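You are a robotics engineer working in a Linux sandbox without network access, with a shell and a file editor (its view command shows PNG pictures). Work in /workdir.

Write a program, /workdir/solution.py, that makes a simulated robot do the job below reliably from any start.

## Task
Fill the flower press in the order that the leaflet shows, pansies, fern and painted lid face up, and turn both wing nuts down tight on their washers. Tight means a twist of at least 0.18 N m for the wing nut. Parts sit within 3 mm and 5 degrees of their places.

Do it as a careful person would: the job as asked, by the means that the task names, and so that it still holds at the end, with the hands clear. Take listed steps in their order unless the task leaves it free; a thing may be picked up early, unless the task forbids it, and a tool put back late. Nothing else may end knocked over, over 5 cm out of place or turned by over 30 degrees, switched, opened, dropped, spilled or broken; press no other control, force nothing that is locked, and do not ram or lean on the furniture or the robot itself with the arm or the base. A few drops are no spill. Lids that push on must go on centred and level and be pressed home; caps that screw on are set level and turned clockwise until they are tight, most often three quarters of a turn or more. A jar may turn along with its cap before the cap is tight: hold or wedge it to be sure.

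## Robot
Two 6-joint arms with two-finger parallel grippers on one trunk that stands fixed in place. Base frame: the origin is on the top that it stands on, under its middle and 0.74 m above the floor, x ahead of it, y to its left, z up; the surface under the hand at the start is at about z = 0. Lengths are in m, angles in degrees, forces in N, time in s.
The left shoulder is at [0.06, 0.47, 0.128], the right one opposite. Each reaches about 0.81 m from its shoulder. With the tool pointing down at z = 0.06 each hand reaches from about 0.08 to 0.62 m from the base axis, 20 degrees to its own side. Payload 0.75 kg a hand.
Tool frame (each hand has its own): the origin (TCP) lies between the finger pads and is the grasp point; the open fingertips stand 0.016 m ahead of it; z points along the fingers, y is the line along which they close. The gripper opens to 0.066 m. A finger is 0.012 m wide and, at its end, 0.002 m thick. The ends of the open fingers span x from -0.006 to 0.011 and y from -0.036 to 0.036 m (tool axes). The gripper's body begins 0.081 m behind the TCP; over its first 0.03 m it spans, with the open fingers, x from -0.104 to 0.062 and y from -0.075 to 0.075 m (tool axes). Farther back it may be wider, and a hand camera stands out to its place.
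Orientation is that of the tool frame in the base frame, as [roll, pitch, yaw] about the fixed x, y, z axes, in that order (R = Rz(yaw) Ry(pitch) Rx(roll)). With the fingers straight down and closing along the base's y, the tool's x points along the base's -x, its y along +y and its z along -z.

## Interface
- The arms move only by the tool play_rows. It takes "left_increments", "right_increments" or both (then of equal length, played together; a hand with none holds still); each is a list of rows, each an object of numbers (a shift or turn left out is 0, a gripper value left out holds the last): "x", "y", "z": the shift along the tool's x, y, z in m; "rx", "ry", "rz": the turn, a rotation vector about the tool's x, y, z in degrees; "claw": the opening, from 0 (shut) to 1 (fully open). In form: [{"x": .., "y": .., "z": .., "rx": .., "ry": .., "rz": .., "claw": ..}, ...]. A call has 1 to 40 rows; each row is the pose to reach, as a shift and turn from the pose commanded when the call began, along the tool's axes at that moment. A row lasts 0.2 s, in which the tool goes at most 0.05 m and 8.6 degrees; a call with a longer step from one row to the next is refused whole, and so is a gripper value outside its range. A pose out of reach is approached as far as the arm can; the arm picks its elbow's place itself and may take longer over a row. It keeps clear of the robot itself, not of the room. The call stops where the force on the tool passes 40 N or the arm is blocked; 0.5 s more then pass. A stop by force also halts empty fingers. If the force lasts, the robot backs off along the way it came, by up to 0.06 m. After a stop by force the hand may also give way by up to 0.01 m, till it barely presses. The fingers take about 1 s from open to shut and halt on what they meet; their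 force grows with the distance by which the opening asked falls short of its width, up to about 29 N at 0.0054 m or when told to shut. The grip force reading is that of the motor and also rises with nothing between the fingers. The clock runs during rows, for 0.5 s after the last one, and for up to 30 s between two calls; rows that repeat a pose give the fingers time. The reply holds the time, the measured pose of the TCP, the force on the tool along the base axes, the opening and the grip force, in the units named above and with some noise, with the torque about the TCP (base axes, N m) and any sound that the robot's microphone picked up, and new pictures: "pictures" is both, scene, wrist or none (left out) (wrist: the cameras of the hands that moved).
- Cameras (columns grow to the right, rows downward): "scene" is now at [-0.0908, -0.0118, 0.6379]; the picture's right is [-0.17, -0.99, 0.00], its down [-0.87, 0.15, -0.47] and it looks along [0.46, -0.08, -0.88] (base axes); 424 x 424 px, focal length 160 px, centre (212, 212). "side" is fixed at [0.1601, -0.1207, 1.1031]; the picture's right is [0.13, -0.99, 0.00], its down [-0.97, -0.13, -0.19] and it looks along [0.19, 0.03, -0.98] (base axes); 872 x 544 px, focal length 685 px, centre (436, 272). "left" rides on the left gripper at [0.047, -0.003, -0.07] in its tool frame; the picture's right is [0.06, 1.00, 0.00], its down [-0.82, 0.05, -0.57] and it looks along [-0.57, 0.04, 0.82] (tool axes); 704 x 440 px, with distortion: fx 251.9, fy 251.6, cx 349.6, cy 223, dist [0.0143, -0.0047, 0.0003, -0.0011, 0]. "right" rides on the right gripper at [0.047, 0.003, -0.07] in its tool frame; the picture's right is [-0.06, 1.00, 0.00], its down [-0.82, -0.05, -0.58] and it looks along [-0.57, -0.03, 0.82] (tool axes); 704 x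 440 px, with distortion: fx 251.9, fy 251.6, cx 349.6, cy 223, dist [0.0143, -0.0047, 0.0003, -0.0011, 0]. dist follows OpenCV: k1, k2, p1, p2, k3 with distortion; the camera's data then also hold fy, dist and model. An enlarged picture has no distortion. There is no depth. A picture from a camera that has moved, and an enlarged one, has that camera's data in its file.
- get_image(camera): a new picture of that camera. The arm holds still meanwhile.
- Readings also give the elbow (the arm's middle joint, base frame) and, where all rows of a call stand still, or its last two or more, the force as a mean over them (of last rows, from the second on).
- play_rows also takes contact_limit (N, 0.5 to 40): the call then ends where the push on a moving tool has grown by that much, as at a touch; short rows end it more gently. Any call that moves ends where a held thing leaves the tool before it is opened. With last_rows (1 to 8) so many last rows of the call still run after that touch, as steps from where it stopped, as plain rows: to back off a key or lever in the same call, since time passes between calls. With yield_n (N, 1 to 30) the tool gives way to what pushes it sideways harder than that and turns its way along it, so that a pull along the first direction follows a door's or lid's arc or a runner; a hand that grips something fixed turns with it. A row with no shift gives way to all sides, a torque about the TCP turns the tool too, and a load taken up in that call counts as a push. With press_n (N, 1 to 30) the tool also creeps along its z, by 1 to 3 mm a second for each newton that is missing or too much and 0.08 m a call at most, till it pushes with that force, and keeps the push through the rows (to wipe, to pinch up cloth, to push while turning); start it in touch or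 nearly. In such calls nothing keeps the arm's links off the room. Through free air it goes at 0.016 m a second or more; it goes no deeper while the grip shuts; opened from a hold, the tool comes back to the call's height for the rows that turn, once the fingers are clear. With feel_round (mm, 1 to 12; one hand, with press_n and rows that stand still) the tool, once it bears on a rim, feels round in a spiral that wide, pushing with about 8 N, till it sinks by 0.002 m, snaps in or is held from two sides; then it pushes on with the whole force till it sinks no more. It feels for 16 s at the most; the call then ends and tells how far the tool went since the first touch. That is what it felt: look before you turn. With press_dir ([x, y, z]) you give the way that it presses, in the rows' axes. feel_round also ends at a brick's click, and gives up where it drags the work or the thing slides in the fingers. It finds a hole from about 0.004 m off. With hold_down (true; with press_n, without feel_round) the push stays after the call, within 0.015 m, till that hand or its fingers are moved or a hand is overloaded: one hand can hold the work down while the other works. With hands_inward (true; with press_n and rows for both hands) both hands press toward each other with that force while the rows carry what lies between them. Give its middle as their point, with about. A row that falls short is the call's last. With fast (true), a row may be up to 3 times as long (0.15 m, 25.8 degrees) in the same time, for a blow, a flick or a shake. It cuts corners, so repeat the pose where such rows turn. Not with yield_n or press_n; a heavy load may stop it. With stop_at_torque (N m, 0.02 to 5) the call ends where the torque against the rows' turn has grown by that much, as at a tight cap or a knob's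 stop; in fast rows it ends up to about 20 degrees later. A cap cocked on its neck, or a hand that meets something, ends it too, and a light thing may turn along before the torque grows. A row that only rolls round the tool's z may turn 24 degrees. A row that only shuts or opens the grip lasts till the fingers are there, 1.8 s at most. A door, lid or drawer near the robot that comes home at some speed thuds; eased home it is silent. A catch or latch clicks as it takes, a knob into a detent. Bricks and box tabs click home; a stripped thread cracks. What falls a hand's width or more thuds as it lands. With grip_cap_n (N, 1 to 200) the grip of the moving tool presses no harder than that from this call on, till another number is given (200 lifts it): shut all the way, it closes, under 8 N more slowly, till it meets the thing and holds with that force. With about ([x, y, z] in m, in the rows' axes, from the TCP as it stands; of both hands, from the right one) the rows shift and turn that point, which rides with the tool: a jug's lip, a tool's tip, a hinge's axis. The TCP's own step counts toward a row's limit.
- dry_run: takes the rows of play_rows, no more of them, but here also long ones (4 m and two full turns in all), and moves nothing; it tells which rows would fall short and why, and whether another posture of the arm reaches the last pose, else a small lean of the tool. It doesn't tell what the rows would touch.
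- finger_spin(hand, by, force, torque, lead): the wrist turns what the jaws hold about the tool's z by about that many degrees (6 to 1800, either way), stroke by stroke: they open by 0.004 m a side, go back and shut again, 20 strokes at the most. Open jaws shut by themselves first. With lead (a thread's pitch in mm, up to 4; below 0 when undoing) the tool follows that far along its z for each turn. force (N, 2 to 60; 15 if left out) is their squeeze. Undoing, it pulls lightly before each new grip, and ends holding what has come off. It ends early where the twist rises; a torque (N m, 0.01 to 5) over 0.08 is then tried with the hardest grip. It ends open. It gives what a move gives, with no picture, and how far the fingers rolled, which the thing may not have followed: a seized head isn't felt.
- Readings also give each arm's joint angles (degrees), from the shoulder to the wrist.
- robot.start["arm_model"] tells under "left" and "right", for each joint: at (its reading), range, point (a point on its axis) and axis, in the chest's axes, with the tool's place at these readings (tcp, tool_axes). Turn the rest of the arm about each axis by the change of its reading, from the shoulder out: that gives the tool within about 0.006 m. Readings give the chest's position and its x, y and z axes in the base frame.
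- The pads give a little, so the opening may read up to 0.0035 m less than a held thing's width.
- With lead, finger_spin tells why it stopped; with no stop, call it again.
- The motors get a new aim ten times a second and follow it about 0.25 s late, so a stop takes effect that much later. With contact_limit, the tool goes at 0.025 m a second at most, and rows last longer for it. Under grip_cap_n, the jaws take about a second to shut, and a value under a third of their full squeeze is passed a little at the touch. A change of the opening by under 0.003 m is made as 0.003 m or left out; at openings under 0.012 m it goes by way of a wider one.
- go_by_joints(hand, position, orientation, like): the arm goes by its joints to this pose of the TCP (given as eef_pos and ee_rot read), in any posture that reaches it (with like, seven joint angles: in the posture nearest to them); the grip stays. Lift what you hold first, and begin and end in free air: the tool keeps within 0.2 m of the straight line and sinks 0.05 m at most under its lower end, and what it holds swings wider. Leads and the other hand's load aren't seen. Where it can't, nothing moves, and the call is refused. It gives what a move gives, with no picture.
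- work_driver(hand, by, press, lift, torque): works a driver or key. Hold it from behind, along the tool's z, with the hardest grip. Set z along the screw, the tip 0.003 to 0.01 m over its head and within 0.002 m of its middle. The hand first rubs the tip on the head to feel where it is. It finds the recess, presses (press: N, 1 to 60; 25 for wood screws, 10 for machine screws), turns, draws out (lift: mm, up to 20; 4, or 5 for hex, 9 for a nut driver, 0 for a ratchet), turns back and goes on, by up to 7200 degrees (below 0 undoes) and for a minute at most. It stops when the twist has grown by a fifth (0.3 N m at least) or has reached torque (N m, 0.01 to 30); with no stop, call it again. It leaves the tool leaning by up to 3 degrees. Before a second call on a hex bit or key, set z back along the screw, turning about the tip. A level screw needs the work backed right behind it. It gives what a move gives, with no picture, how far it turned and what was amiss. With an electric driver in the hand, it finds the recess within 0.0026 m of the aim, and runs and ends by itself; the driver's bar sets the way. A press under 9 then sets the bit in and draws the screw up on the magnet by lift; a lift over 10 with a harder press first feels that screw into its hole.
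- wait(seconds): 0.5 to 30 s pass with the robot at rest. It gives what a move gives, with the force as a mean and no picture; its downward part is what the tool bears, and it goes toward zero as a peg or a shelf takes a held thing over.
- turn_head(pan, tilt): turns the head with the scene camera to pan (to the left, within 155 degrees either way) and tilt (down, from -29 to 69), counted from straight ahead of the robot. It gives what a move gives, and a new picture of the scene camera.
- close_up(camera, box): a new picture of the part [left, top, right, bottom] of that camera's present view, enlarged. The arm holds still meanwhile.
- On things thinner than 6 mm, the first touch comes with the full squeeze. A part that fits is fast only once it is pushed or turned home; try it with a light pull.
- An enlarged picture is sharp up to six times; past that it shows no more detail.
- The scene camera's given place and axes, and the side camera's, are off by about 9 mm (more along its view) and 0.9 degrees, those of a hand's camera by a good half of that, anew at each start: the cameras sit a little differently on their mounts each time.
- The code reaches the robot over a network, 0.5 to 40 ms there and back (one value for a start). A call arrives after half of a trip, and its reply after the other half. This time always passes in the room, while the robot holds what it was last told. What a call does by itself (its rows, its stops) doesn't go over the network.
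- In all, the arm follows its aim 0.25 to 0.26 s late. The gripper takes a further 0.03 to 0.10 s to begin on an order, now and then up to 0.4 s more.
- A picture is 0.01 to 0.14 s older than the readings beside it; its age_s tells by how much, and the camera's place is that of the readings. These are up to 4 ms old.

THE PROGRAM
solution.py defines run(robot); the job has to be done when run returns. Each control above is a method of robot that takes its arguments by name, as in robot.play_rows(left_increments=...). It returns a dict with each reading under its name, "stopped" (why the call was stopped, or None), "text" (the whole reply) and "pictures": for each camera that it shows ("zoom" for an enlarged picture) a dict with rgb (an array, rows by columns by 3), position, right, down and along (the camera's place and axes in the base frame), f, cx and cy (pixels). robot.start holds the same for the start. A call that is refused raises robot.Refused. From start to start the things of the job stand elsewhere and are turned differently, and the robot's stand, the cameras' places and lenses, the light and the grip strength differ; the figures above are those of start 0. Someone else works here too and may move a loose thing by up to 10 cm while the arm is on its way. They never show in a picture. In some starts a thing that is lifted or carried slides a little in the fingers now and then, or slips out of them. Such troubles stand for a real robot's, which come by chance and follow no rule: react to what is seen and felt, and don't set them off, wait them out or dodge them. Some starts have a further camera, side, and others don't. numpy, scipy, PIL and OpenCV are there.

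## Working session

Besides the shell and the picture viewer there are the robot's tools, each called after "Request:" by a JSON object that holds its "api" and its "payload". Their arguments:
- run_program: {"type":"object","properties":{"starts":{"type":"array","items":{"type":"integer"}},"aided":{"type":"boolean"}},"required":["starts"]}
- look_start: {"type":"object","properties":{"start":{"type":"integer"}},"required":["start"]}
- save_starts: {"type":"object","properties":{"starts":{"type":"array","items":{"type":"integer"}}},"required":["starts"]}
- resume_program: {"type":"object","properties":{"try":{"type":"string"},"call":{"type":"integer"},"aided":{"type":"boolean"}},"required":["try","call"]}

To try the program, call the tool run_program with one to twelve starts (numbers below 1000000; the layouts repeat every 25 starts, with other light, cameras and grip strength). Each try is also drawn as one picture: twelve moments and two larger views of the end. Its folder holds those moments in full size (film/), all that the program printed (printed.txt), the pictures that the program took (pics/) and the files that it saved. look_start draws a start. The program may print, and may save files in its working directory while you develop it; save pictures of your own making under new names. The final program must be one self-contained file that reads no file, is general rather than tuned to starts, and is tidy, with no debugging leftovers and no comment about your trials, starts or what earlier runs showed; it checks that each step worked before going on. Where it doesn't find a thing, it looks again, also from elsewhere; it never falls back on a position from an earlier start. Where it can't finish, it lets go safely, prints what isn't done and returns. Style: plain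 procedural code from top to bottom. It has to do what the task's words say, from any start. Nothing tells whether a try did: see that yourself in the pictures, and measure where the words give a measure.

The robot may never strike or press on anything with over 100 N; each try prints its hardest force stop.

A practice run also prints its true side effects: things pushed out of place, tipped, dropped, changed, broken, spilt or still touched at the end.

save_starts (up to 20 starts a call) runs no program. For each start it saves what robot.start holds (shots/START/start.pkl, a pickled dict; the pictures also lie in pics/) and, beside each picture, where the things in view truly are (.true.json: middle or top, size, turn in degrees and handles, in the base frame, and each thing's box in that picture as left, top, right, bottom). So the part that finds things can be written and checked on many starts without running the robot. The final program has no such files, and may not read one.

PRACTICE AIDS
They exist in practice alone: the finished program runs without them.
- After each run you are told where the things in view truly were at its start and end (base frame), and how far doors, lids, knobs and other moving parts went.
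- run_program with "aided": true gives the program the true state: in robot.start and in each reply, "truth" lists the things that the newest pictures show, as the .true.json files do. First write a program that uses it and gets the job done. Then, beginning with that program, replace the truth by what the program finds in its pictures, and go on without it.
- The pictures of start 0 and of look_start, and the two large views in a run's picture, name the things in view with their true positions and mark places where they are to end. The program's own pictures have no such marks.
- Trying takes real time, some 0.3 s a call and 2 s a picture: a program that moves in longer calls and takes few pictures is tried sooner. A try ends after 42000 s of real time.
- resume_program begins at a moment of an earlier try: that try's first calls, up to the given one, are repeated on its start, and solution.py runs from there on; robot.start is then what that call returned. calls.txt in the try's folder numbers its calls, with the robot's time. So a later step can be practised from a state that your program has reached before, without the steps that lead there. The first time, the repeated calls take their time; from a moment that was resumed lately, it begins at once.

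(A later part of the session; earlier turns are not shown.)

View /workdir/pics/a1.png

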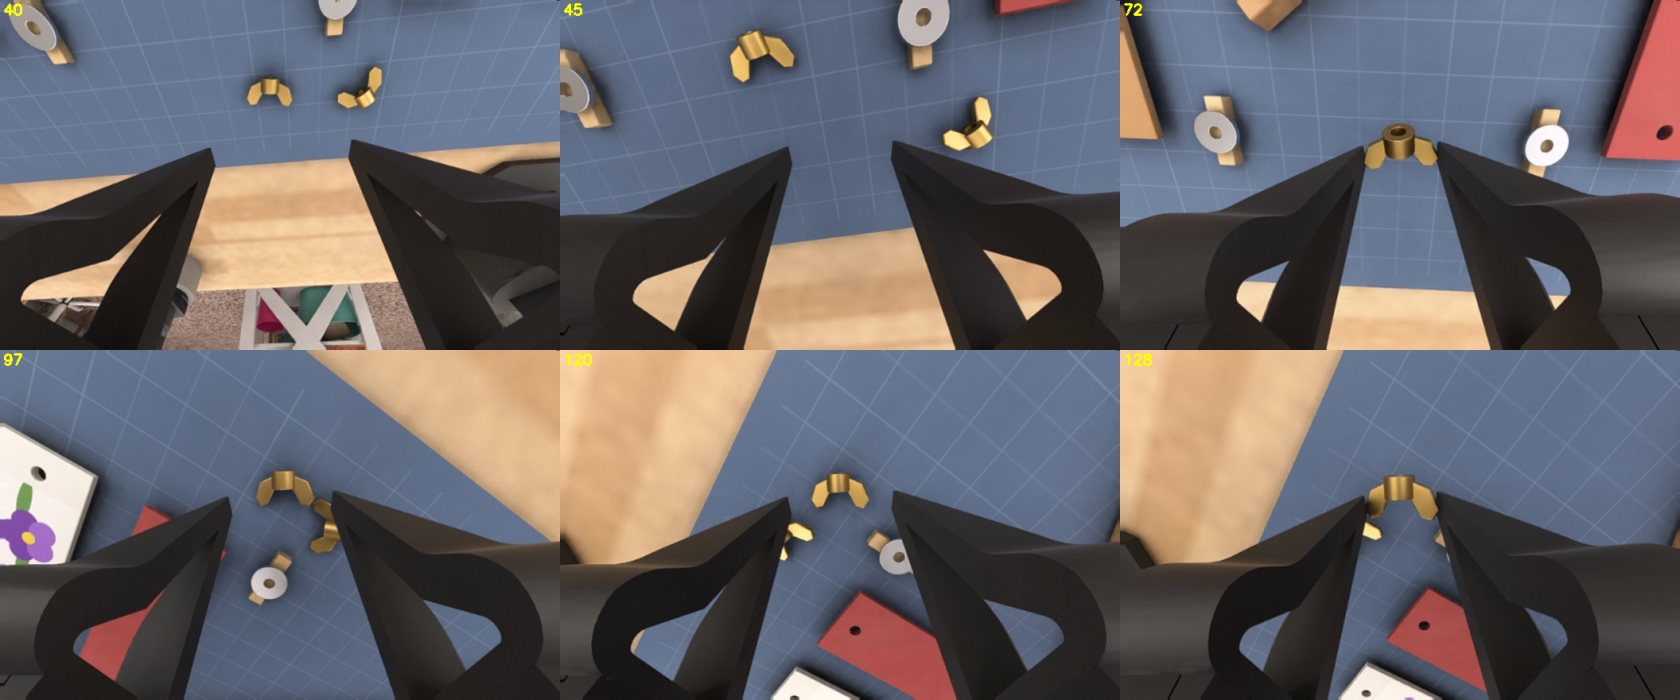

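```bash
cd /workdir && ls && ls src dev && cat src/p1_core.py
```

```text
dev
pics
runs
shots
solution.py
src
start0
dev:
build.py
cal.pkl
debug.py
e1.py
e2.py
e3.py
e4.py
e5.py
e6.py
e7.py
e8.py
e9.py
grid.py
kin.py
lagv.py
lastpics.sh
leaf.py
lib0.py
mont.py
off.py
pv.py
summ.py
t1.py
t10.py
t11.py
t12.py
t13.py
t14.py
t15.py
t16.py
t17.py
t18.py
t2.py
t3.py
t4.py
t5.py
t6.py
t7.py
t8.py
t9.py
v0.py

src:
p1_core.py
p2_vision.py
p3_hands.py
"""Fill the flower press in the leaflet's order and turn both wing nuts tight.

Everything is measured in the frame of the project board (x away from the robot, y to the left, z up).
The grid printed on the board tells where a hand camera truly is, and that keeps each arm calibrated.
"""
import cv2
import numpy as np
from scipy import ndimage
from scipy.optimize import least_squares
from scipy.spatial.transform import Rotation

RAD = np.pi / 180
UP = np.array([0.0, 0.0, 1.0])

# The board: height of its top, half size, and the spacing and origin of its grid.
MAT = 0.013
BOARD = np.array([0.19, 0.44])
GRID = 0.0254
GRID_ORIGIN = np.array([-0.160, 0.420])

# The hand: full opening, and the corners of the open fingertips in the tool frame.
OPENING = 0.066
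TIP = 0.016
TIP_CORNERS = np.array([[0.0082, -0.033, TIP], [-0.0018, -0.033, TIP], [0.0082, 0.033, TIP], [-0.0018, 0.033, TIP]])

# How far each joint rests behind its command after moving down or up its range; learnt further at work.
FRICTION_LAG = np.array([[-0.15, -2.0, -0.7, -0.12, -0.18, -0.12], [0.15, -0.1, 0.1, 0.12, 0.12, 0.15]]) * RAD
LAG_RANGE = np.array([0.25, 1.0, 0.7, 0.3, 0.3, 0.25]) * RAD

# Spread of an arm's unknown errors: joint zeros, wrist sag, place of its foot, place and turn of its camera.
ERROR_SPREAD = np.r_[0.03, 0.01, 0.01, 0.04, 0.04, 0.04, 0.01, 0.01, 0.02, 0.02, 0.002, [0.006] * 3, [0.008] * 3]


class Setback(Exception):
    """A step did not work out; the message says what was seen or felt."""


# ---------------------------------------------------------------- geometry

def rot_y(a):
    return np.array([[np.cos(a), 0, np.sin(a)], [0, 1, 0], [-np.sin(a), 0, np.cos(a)]])


def rot_z(a):
    return np.array([[np.cos(a), -np.sin(a), 0], [np.sin(a), np.cos(a), 0], [0, 0, 1]])


def turn(vector):
    return cv2.Rodrigues(np.array(vector, float))[0]


def turn_vector(R):
    return Rotation.from_matrix(R).as_rotvec()


def wrap(value, period=2 * np.pi):
    return (value + period / 2) % period - period / 2


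def norm(v):
    return np.linalg.norm(v, axis=-1)


def heading(v):
    return np.arctan2(v[1], v[0])


def tilt_of(R):
    return np.arccos(np.clip(R[2, 2], -1, 1))


def tool_down(yaw, lean=0.0):
    """Tool axes with the camera looking toward yaw and the fingers leaning that way by lean."""
    return rot_z(yaw) @ rot_y(np.pi - lean)


def jacobian(function, x, step=1e-5):
    y = function(x)
    return y, np.column_stack([(function(x + step * e) - y) / step for e in np.eye(len(x))])


# ---------------------------------------------------------------- arm model

def make_arm(start, name):
    model = start["arm_model"][name]
    used = [0, 1, 3, 4, 5, 6]
    shoulder, elbow, wrist = (np.array(model["point"][j]) for j in (1, 3, 5))
    upper = elbow - shoulder
    side = np.sign(shoulder[1])
    outward = rot_z(-side * model["at"][0] * RAD)[:, 0]
    arm = dict(name=name, side=side, shoulder=shoulder + start["chest position"],
               lengths=(norm(upper), norm(wrist - elbow), norm(model["tcp"] - wrist)),
               crook=np.arctan2(upper @ outward, upper[2]) - model["at"][1] * RAD,
               limits=np.array(model["range"])[used] * RAD, lag=FRICTION_LAG.copy(),
               errors=np.zeros(len(ERROR_SPREAD)), spread=np.diag(ERROR_SPREAD ** 2), held=None)
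    p, R = read_pose(start, name)
    view = make_view(start["pictures"][name])
    arm["mount"] = (R.T @ (view["p"] - p), R.T @ view["R"])
    arm["q"] = inverse(arm, p, R)
    arm["aim"] = arm["q"].copy()
    return arm


def read_pose(reply, name):
    R = Rotation.from_euler("xyz", reply[name + "_ee_rot"], degrees=True).as_matrix()
    return np.array(reply[name + "_eef_pos"], float), R


def forward(arm, q):
    """The pose that the robot reads for joint angles q, in its own frame."""
    upper, fore, hand = arm["lengths"]
    forearm = rot_z(q[0]) @ rot_y(q[1] + q[2])
    R = forearm @ rot_z(q[3]) @ rot_y(q[4]) @ rot_z(q[5])
    elbow = arm["shoulder"] + upper * (rot_z(q[0]) @ rot_y(q[1] + arm["crook"]))[:, 2]
    return elbow + fore * forearm[:, 2] + hand * R[:, 2], R


def inverse(arm, p, R):
    upper, fore, hand = arm["lengths"]
    d = p - hand * R[:, 2] - arm["shoulder"]
    bend = np.arccos(np.clip((d @ d - upper ** 2 - fore ** 2) / (2 * upper * fore), -1, 1))
    lift = np.arctan2(norm(d[:2]), d[2]) - np.arctan2(fore * np.sin(bend), upper + fore * np.cos(bend))
    W = (rot_z(heading(d)) @ rot_y(lift + bend)).T @ R
    return np.array([heading(d), lift - arm["crook"], bend + arm["crook"],
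                     heading(W[:, 2]), tilt_of(W), np.arctan2(W[2, 1], -W[2, 0])])


def joint_errors(q, errors):
    forearm = rot_y(q[1] + q[2]) @ rot_z(q[3])
    moment = np.cross((forearm @ rot_y(q[4]))[:, 2], -UP)
    return errors[:6] + [0, 0, 0, errors[6] * moment @ forearm[:, 2], errors[7] * moment @ forearm[:, 1], 0]


def hand_pose(w, arm, q=None, errors=None):
    """Where the tool truly is, on the board."""
    q = arm["q"] if q is None else q
    errors = arm["errors"] if errors is None else errors
    p, R = forward(arm, q + joint_errors(q, errors))
    origin, axes = w["board"]
    return axes.T @ (p + errors[8:11] - origin), axes.T @ R


def camera_mount(arm, errors):
    return arm["mount"][0] + errors[11:14], turn(errors[14:17]) @ arm["mount"][1]


def camera_pose(w, arm, q, errors):
    p, R = hand_pose(w, arm, q, errors)
    place, axes = camera_mount(arm, errors)
    return p + R @ place, R @ axes


def joints_for(w, arm, p, R):
    """The joint readings at which the tool truly has this pose on the board."""
    origin, axes = w["board"]
    q = inverse(arm, origin + axes @ p - arm["errors"][8:11], axes @ R)
    return q - joint_errors(q, arm["errors"])


def ease(w, arm, p, R):
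    """The angle that is left to the nearest joint limit, stretched elbow or straight wrist."""
    q = joints_for(w, arm, p, R)
    room = np.minimum(q - arm["limits"][:, 0], arm["limits"][:, 1] - q).min() - 4 * RAD
    return min(room, q[2] - arm["crook"] - 16 * RAD, q[4] - 15 * RAD)


def learn(arm, misfit, noise):
    """One Kalman step on the arm's errors, for a misfit that should be zero."""
    y, J = jacobian(misfit, arm["errors"])
    gain = arm["spread"] @ J.T @ np.linalg.inv(J @ arm["spread"] @ J.T + noise)
    arm["errors"] = arm["errors"] - gain @ y
    arm["spread"] = arm["spread"] - gain @ J @ arm["spread"]


# ---------------------------------------------------------------- moving

def take_readings(w, reply):
    for arm in w["arms"]:
        arm["q"] = inverse(arm, *read_pose(reply, arm["name"]))
        arm["joints"] = reply[arm["name"] + "_joint angles"]
        arm["gap"] = reply[arm["name"] + "_finger_gap"]
        arm["torque"] = np.array(reply[arm["name"] + "_ft_torque"])
    return reply


def play(w, arm, poses, claws=None, **options):
    """Send the tool through poses given in the robot's frame."""
    p0, R0 = forward(arm, arm["aim"])
    rows = []
    for i, (p, R) in enumerate(poses):
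        values = np.r_[R0.T @ (p - p0), turn_vector(R0.T @ R) / RAD]
        rows.append(dict(zip(("x", "y", "z", "rx", "ry", "rz"), np.round(values, 6).tolist())))
        if claws is not None:
            rows[-1]["claw"] = float(np.clip(claws[i] / OPENING, 0, 1))
    reply = take_readings(w, w["robot"].play_rows(**{arm["name"] + "_increments": rows}, **options))
    arm["aim"] = arm["q"].copy() if reply["stopped"] else inverse(arm, *poses[-1])
    return reply


def drive(w, arm, aim, speed=0.15, rest=0):
    """Move the command along a straight line to the joint angles aim, then rest some rows."""
    start = arm["aim"]
    (p0, R0), (p1, _) = forward(arm, start), forward(arm, aim)
    parts = [R0] + [forward(arm, start + (aim - start) * s)[1] for s in (0.25, 0.5, 0.75, 1)]
    angle = 4 * max(norm(turn_vector(a.T @ b)) for a, b in zip(parts, parts[1:]))
    count = int(np.ceil(1.4 * max(norm(p1 - p0) / (0.2 * speed), angle / (8 * RAD), 0.1)))
    t = np.arange(1, count + 1) / count
    shares = np.r_[t - 0.4 * np.sin(2 * np.pi * t) / (2 * np.pi), np.ones(rest)]
    poses = [(p0 + (p1 - p0) * s, forward(arm, start + (aim - start) * s)[1]) for s in shares]
    size = 40 if angle < 160 * RAD else 20
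    for i in range(0, len(poses), size):
        reply = play(w, arm, poses[i:i + size])
        if reply["stopped"]:
            raise Setback(f"the {arm['name']} arm was stopped: {reply['stopped']}")
        if arm["held"] and arm["gap"] < arm["held"]["gap"] - 0.004:
            raise Setback(f"the {arm['held']['kind']} is no longer between the fingers")


def step_joints(w, arm, goal, speed=0.15, rest=4, free=True):
    """Command the joints past goal by their friction lag; in free air, learn that lag."""
    need = goal - arm["q"]
    moving = abs(need) > 0.03 * RAD
    way = ((need > 0).astype(int), np.arange(6))
    drive(w, arm, np.where(moving, goal + arm["lag"][way], arm["aim"]), speed, rest)
    if free and rest >= 3:
        seen = np.clip(arm["aim"] - arm["q"], FRICTION_LAG[way] - LAG_RANGE, FRICTION_LAG[way] + LAG_RANGE)
        arm["lag"][way] += moving * 0.4 * (seen - arm["lag"][way])


def move(w, arm, p, R, speed=0.15, rest=0, free=True):
    if ease(w, arm, p, R) < -8 * RAD:
        raise Setback(f"the {arm['name']} arm does not reach {np.round(p, 3)}")
    step_joints(w, arm, joints_for(w, arm, p, R), speed, rest, free)


def settle(w, arm, p, R, within=0.0006, speed=0.1, tries=6, lever=0.03):
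    """Move to a pose and correct until points within lever of the fingertips are that close to theirs."""
    p = np.asarray(p, float)

    def misses(q):
        now, axes = hand_pose(w, arm, q)
        return np.r_[now + TIP * axes[:, 2] - p - TIP * R[:, 2], turn_vector(axes @ R.T)]

    for _ in range(tries):
        miss, J = jacobian(misses, arm["q"])
        level = abs(miss[2]) < 0.0015 and norm(miss[3:5]) < 1.2 * RAD
        if level and np.hypot(norm(miss[:2]), lever * miss[5]) < within:
            return True
        by_wrist = np.r_[0, 0, 0, -np.linalg.lstsq(J[[0, 1, 5], 3:], miss[[0, 1, 5]], rcond=None)[0]]
        if level and norm((miss + J @ by_wrist)[3:5]) < 0.9 * RAD:
            step_joints(w, arm, arm["q"] + by_wrist, rest=3)
        else:
            move(w, arm, p, R, speed, rest=4)
    return norm(misses(arm["q"])[:2]) < within


def set_fingers(w, arm, gap, force=200):
    here = forward(arm, arm["aim"])
    play(w, arm, [here] * (9 if force < 8 else 3), [gap] * 9, grip_cap_n=force)


def fix_command(w, arm):
    """Rows count from the commanded pose, which is not read out: in free air, set it to a known one."""
    p, R = forward(arm, arm["aim"])
    angles = Rotation.from_matrix(R).as_euler("xyz", degrees=True)
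    try:
        take_readings(w, w["robot"].go_by_joints(hand=arm["name"], position=p.tolist(), orientation=angles.tolist(), like=arm["joints"]))
    except w["robot"].Refused:
        pass


def park(w, arm):
    """Raise the arm out of the head camera's view, above its own end of the board."""
    p, R = forward(arm, arm["aim"])
    spot = arm["shoulder"] + [0.18, 0, 0.2]
    if norm(p - spot) > 0.03:
        if p[2] < 0.14:
            rise(w, arm, 0.15)
        drive(w, arm, inverse(arm, spot, tool_down(0)), speed=0.22)
        fix_command(w, arm)


def rise(w, arm, height):
    """Go up to a height, drawing in toward the shoulder where the arm is too short."""
    p, R = hand_pose(w, arm)
    if p[2] < height - 0.004:
        goal = np.r_[p[:2], height]
        inward = w["board"][1].T @ -rot_z(arm["q"][0])[:, 0]
        while joints_for(w, arm, goal, R)[2] < arm["crook"] + 14 * RAD:
            goal = goal + 0.002 * inward
        step_joints(w, arm, joints_for(w, arm, goal, R), 0.1, rest=0)


# ---------------------------------------------------------------- cameras

def make_view(picture):
    focal = np.array([picture["f"], picture.get("fy", picture["f"])], float)
    centre = np.array([picture["cx"], picture["cy"]], float)
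    rgb = np.ascontiguousarray(picture["rgb"], np.uint8)
    if "dist" in picture:
        K = np.array([[focal[0], 0, centre[0]], [0, focal[1], centre[1]], [0, 0, 1]])
        maps = cv2.initUndistortRectifyMap(K, np.array(picture["dist"], float), None, K, rgb.shape[1::-1], cv2.CV_32FC1)
        rgb = cv2.remap(rgb, *maps, cv2.INTER_CUBIC, borderMode=cv2.BORDER_REPLICATE)
    axes = Rotation.from_matrix(np.column_stack([picture["right"], picture["down"], picture["along"]])).as_matrix()
    return dict(rgb=rgb, focal=focal, centre=centre, p=np.array(picture["position"], float), R=axes)


def project(view, points):
    d = (points - view["p"]) @ view["R"]
    return d[..., :2] / np.maximum(d[..., 2:], 1e-3) * view["focal"] + view["centre"]


def sight_lines(view, pixels):
    d = (pixels - view["centre"]) / view["focal"]
    return np.concatenate([d, np.ones_like(d[..., :1])], -1) @ view["R"].T


def on_level(view, pixels, z):
    d = sight_lines(view, pixels)
    return view["p"] + d * (z - view["p"][2]) / d[..., 2:]


def tones(rgb, blur=1.0):
    """Blueness, greenness and lightness of each pixel, as logarithms."""
    log = np.log(cv2.GaussianBlur(rgb.astype(np.float32), (0, 0), blur) + 4)
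    return log[..., 2] - log[..., 0], log[..., 1] - (log[..., 0] + log[..., 2]) / 2, log.mean(-1)


def mat_pixels(rgb):
    blue, green, light = tones(rgb)
    rough = (blue > 0.15) & (blue < 0.9) & (abs(green) < 0.12) & (light > 4.0)
    if rough.sum() < 500:
        return rough & False
    b, g, l = (np.median(t[rough]) for t in (blue, green, light))
    return (abs(blue - b) < 0.4 * b + 0.02) & (abs(green - g) < 0.05) & (light > l - 0.55) & (light < l + 0.45)


def shrink(mask, by):
    return cv2.erode(mask.astype(np.uint8), np.ones((2 * by + 1,) * 2, np.uint8), borderValue=0) > 0


def grow(mask, by):
    return cv2.dilate(mask.astype(np.uint8), cv2.getStructuringElement(cv2.MORPH_ELLIPSE, (2 * by + 1,) * 2)) > 0


def biggest_outline(mask):
    outlines = cv2.findContours(mask.astype(np.uint8), cv2.RETR_EXTERNAL, cv2.CHAIN_APPROX_NONE)[0]
    if not outlines:
        raise Setback("the picture does not show what was looked for")
    return max(outlines, key=cv2.contourArea)[:, 0]


def grid_points(view):
    """Points on the board's thin light lines, with the direction across each line."""
    mat = shrink(mat_pixels(view["rgb"]), 4)
    if mat.sum() < 500:
        return np.zeros((0, 2)), np.zeros((0, 2))
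    gy, gx = np.gradient(cv2.GaussianBlur(view["rgb"].astype(np.float32).mean(-1), (0, 0), 1.3))
    (gxy, gxx), gyy = np.gradient(gx), np.gradient(gy, axis=0)
    weight = (np.maximum(np.hypot((gxx - gyy) / 2, gxy) - (gxx + gyy) / 2, 0) * mat) ** 2
    angle = np.arctan2(cv2.GaussianBlur(-2 * gxy * weight, (0, 0), 3), cv2.GaussianBlur((gyy - gxx) * weight, (0, 0), 3)) / 2
    nx, ny = np.cos(angle), np.sin(angle)
    crest = -(gxx * nx * nx + 2 * gxy * nx * ny + gyy * ny * ny)
    offset = (gx * nx + gy * ny) / np.maximum(crest, 1e-6)
    found = mat & (abs(offset) < 0.6) & (crest > max(3 * np.median(abs(gxx + gyy)[mat]), 0.15))
    across = np.stack([nx[found], ny[found]], -1)
    pixels = np.argwhere(found)[:, ::-1] + across * offset[found][:, None]
    d = sight_lines(view, pixels)
    steep = d[:, 2] < -0.4 * norm(d)
    return pixels[steep], across[steep]


def grid_coordinates(view, pixels, across):
    """For each line point: the board axis that it marks, its place on it, metres a pixel, and if it lines up."""
    d, R = sight_lines(view, pixels), view["R"]
    slope = (MAT - view["p"][2]) * (R[:2, :2] - d[:, :2, None] / d[:, 2, None, None] * R[2, :2])
    slope = slope / d[:, 2, None, None] / view["focal"][0]
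    match = abs(np.einsum("nij,nj->ni", slope, across)) / norm(slope)
    pick = (np.arange(len(d)), match.argmax(1))
    return pick[1], on_level(view, pixels, MAT)[pick], norm(slope)[pick], match[pick] > 0.96


def level_by_lines(view, pixels, across, spread):
    """The camera's axes from the directions of the longer pieces of line."""
    axis, _, _, good = grid_coordinates(view, pixels, across)
    normals, along, weights = [], [], []
    for a in (0, 1):
        some = pixels[good & (axis == a)]
        columns, rows = np.round(some).astype(int).T
        drawn = np.zeros(view["rgb"].shape[:2], bool)
        drawn[rows, columns] = True
        piece = ndimage.label(grow(drawn, 2))[0][rows, columns]
        for k in np.flatnonzero(np.bincount(piece, minlength=1) >= 14):
            points = some[piece == k]
            _, size, ways = np.linalg.svd(points - points.mean(0), full_matrices=False)
            if size[1] < 0.5 * np.sqrt(len(points)):
                normal = np.cross(*sight_lines(view, points.mean(0) + np.outer([0, 1], ways[0])))
                normals.append(normal / norm(normal))
                along.append(np.eye(3)[1 - a])
                weights.append(1 / ((0.6 / size[0]) ** 2 + 0.004 ** 2))
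    change = np.zeros(3)
    for scale in (0.1, 0.06, 0.04, 0.03, 0.02, 0.015, 0.01) if len(normals) > 3 else ():
        turned = np.array(normals) @ turn(change).T
        miss, J = (turned * along).sum(1), np.cross(turned, along)
        weight = np.array(weights) / (1 + (miss / scale) ** 2) ** 2
        change -= np.linalg.solve(J.T * weight @ J + np.eye(3) / spread ** 2, J.T @ (miss * weight) + change / spread ** 2)
    return turn(change) @ view["R"]


def place_by_grid(view, rough):
    """The view with its camera's true pose and that pose's covariance, or None where too little grid shows."""
    pixels, across = grid_points(view)
    if len(pixels) < 200:
        return None
    fit = dict(view)
    if rough:
        fit["R"] = level_by_lines(view, pixels, across, 0.04)
        axis, place, size, good = grid_coordinates(fit, pixels, across)
        height = view["p"][2] - MAT
        heights = height + np.arange(-0.02, 0.02, 0.0005)
        beats = np.exp(2j * np.pi * np.outer(heights / height, place - view["p"][axis]) / GRID) * good / (1 + (size / 0.0008) ** 2)
        sums = np.array([beats[:, axis == a].sum(1) for a in (0, 1)])
        best = abs(sums).sum(0).argmax()
        shift = wrap(GRID_ORIGIN - np.angle(sums[:, best]) * GRID / (2 * np.pi) - view["p"][:2], GRID)
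        fit["p"] = np.r_[view["p"][:2] + shift, MAT + heights[best]]
    pull = np.diag([1 / 0.001 ** 2] * 3 + [1 / 0.005 ** 2] * 3) * (0.01 if rough else 2)
    for scale in (6, 4, 3, 2, 1.5, 1, 1, 1):
        axis, place, size, good = grid_coordinates(fit, pixels, across)
        d = sight_lines(fit, pixels)
        blur = np.hypot(size, 0.0004)
        miss = wrap(place - GRID_ORIGIN[axis], GRID) / blur
        slide = np.eye(3)[axis] - np.outer(d[np.arange(len(d)), axis] / d[:, 2], UP)
        J = np.c_[slide, np.cross(d, slide) * (MAT - fit["p"][2]) / d[:, 2:]] / blur[:, None]
        good &= size < GRID / 8
        weight = good / (1 + (miss / scale) ** 2) ** 2
        info = J.T * weight @ J + pull
        moved = np.r_[fit["p"] - view["p"], turn_vector(fit["R"] @ view["R"].T)]
        change = -np.linalg.solve(info, J.T @ (miss * weight) + pull @ moved)
        fit["p"], fit["R"] = fit["p"] + change[:3], turn(change[3:]) @ fit["R"]
    on_line = good & (abs(miss) < 1)
    if on_line.sum() < max(150, 0.85 * good.sum()):
        return None
    return dict(fit, spread=10 * np.linalg.inv(info))


def learn_from_view(w, arm, q, view):
    def misfit(errors):
        p, R = camera_pose(w, arm, q, errors)
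        return np.r_[p - view["p"], turn_vector(R @ view["R"].T)]

    arm["spread"][:6, :6] += np.diag([0.0003] * 3 + [0.001] * 3) ** 2
    learn(arm, misfit, view["spread"] + np.diag([0.0001] * 3 + [0.0007] * 3) ** 2)


def hand_picture(w, arm):
    view = make_view(w["robot"].get_image(camera=arm["name"])["pictures"][arm["name"]])
    view["p"], view["R"] = camera_pose(w, arm, arm["q"], arm["errors"])
    return view


def look(w, arm):
    """A picture from the hand, with the camera's pose on the board."""
    take_readings(w, w["robot"].wait(seconds=0.5))
    view = hand_picture(w, arm)
    placed = place_by_grid(view, False) or place_by_grid(view, True)
    if placed and norm(placed["p"] - view["p"]) < 0.008:
        learn_from_view(w, arm, arm["q"], placed)
        view["p"], view["R"] = camera_pose(w, arm, arm["q"], arm["errors"])
    return view


def calibrate_hand(w, arm):
    """Learn the arm's errors from its fingertips and from the grid, as seen in several postures."""
    side, shots = arm["side"], []
    for x, y, z, yaw, lean in ((-0.17, 0.30, 0.19, 0, 0), (-0.09, 0.27, 0.15, 100, 0), (-0.10, 0.20, 0.15, 30, 25),
                               (-0.14, 0.24, 0.15, 170, 0), (-0.10, 0.20, 0.15, -20, 0)):
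        move(w, arm, np.array([x, side * y, z]), tool_down(-side * yaw * RAD, lean * RAD), speed=0.2, rest=6)
        shots.append((arm["q"], hand_picture(w, arm)))

    # The fingers are what stays dark in all of the pictures.
    grey = np.sort([view["rgb"].max(-1) for _, view in shots], axis=0)[-2].astype(np.float32)
    grey = cv2.resize(cv2.GaussianBlur(grey, (0, 0), 0.5), None, fx=4, fy=4, interpolation=cv2.INTER_CUBIC)
    middle, low = 4 * (shots[0][1]["centre"] + [0, 60]).astype(int)
    dark = grey < (np.median(grey[:low // 2]) + np.percentile(grey[low:], 25)) / 2
    corners = []
    for inward, left in ((1, 0), (-1, middle)):
        outline = (biggest_outline(dark[:low, left:left + middle]) + [left, 0] + 0.5) / 4 - 0.5
        corners += [outline[(outline @ way).argmax()] for way in ([inward * 0.85, -0.55], [inward, 0.12])]

    def corner_misfit(errors):
        place, axes = camera_mount(arm, errors)
        return (project(dict(shots[0][1], p=place, R=axes), TIP_CORNERS) - corners).ravel()

    for blur in (6, 1):
        learn(arm, corner_misfit, blur ** 2 * np.diag([0.5, 1, 0.5, 2.5] * 2) ** 2)

    # The board's corner in the first picture tells which line of the grid is which.
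    used = 0
    for q, view in shots:
        view["p"], view["R"] = camera_pose(w, arm, q, arm["errors"])
        placed = place_by_grid(view, True)
        if placed and not used:
            rim = on_level(placed, biggest_outline(shrink(grow(shrink(mat_pixels(view["rgb"]), 2), 4), 1)), MAT)
            corner = np.array([np.percentile(rim[:, 0], 1), side * np.percentile(side * rim[:, 1], 99)])
            placed["p"][:2] += GRID * np.round((BOARD * [-1, side] - corner) / GRID)
        if placed:
            learn_from_view(w, arm, q, dict(placed, spread=placed["spread"] * 100))
            learn_from_view(w, arm, q, placed)
            used += 1
        elif not used:
            break
    if used < 3:
        raise Setback(f"the {arm['name']} hand's camera does not show the board's grid")


def head_picture(w, corners):
    """An enlarged picture from the head that takes in these points of the board."""
    pixels = project(w["head"], corners)
    middle, half = (pixels.min(0) + pixels.max(0)) / 2, np.ptp(pixels, axis=0).max() / 2 + 2
    size = np.array(w["head"]["rgb"].shape[1::-1])
    half = min(half, size.min() / 2)
    middle = np.clip(middle, half, size - half)
    reply = w["robot"].close_up(camera="scene", box=np.round(np.r_[middle - half, middle + half]).astype(int).tolist())
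    return dict(make_view(reply["pictures"]["zoom"]), p=w["head"]["p"], R=w["head"]["R"])


def find_board(w):
    """Find the board by its outline, and from then on place the head camera relative to it."""
    w["head"] = make_view(take_readings(w, w["robot"].turn_head(pan=-8, tilt=55))["pictures"]["scene"])
    rim = on_level(w["head"], biggest_outline(grow(shrink(mat_pixels(w["head"]["rgb"]), 1), 3)), MAT)
    middle = (rim.min(0) + rim.max(0)) / 2
    view = head_picture(w, middle + np.array([[x, y, 0] for x in (-0.24, 0.26) for y in (-0.52, 0.52)]))
    mat = mat_pixels(view["rgb"])
    near = abs(on_level(view, np.indices(mat.shape)[::-1].transpose(1, 2, 0), MAT) - middle)[..., :2] < BOARD + 0.07
    whole = np.zeros(mat.shape, np.uint8)
    cv2.fillPoly(whole, [biggest_outline(grow(shrink(mat & near.all(-1), 1), 8))], 1)
    cv2.fillPoly(whole, [cv2.convexHull(np.argwhere(grow(shrink(mat, 1), 2) & (whole > 0))[:, ::-1])], 2)
    outline = biggest_outline(whole == 2).astype(float)
    (x, y), _, angle = cv2.minAreaRect(on_level(view, outline, MAT)[:, :2].astype(np.float32))
    origin, axes = np.array([x, y, 0]), rot_z(wrap(angle, 90) * RAD)

    def placed(change):
        return dict(view, p=axes.T @ (view["p"] - origin) + change[:3], R=turn(change[3:]) @ axes.T @ view["R"])

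    def misfit(change):
        beyond = (abs(on_level(placed(change), outline, MAT)[:, :2]) - BOARD).max(1)
        return np.r_[beyond / 0.002, change / 0.02]

    fit = least_squares(misfit, np.zeros(6), loss="cauchy", x_scale=0.01)
    if np.mean(abs(fit.fun) < 2) < 0.7:
        raise Setback("the head camera does not show the project board")
    w["board"] = (origin, axes)
    w["head"].update(p=placed(fit.x)["p"], R=placed(fit.x)["R"])
```

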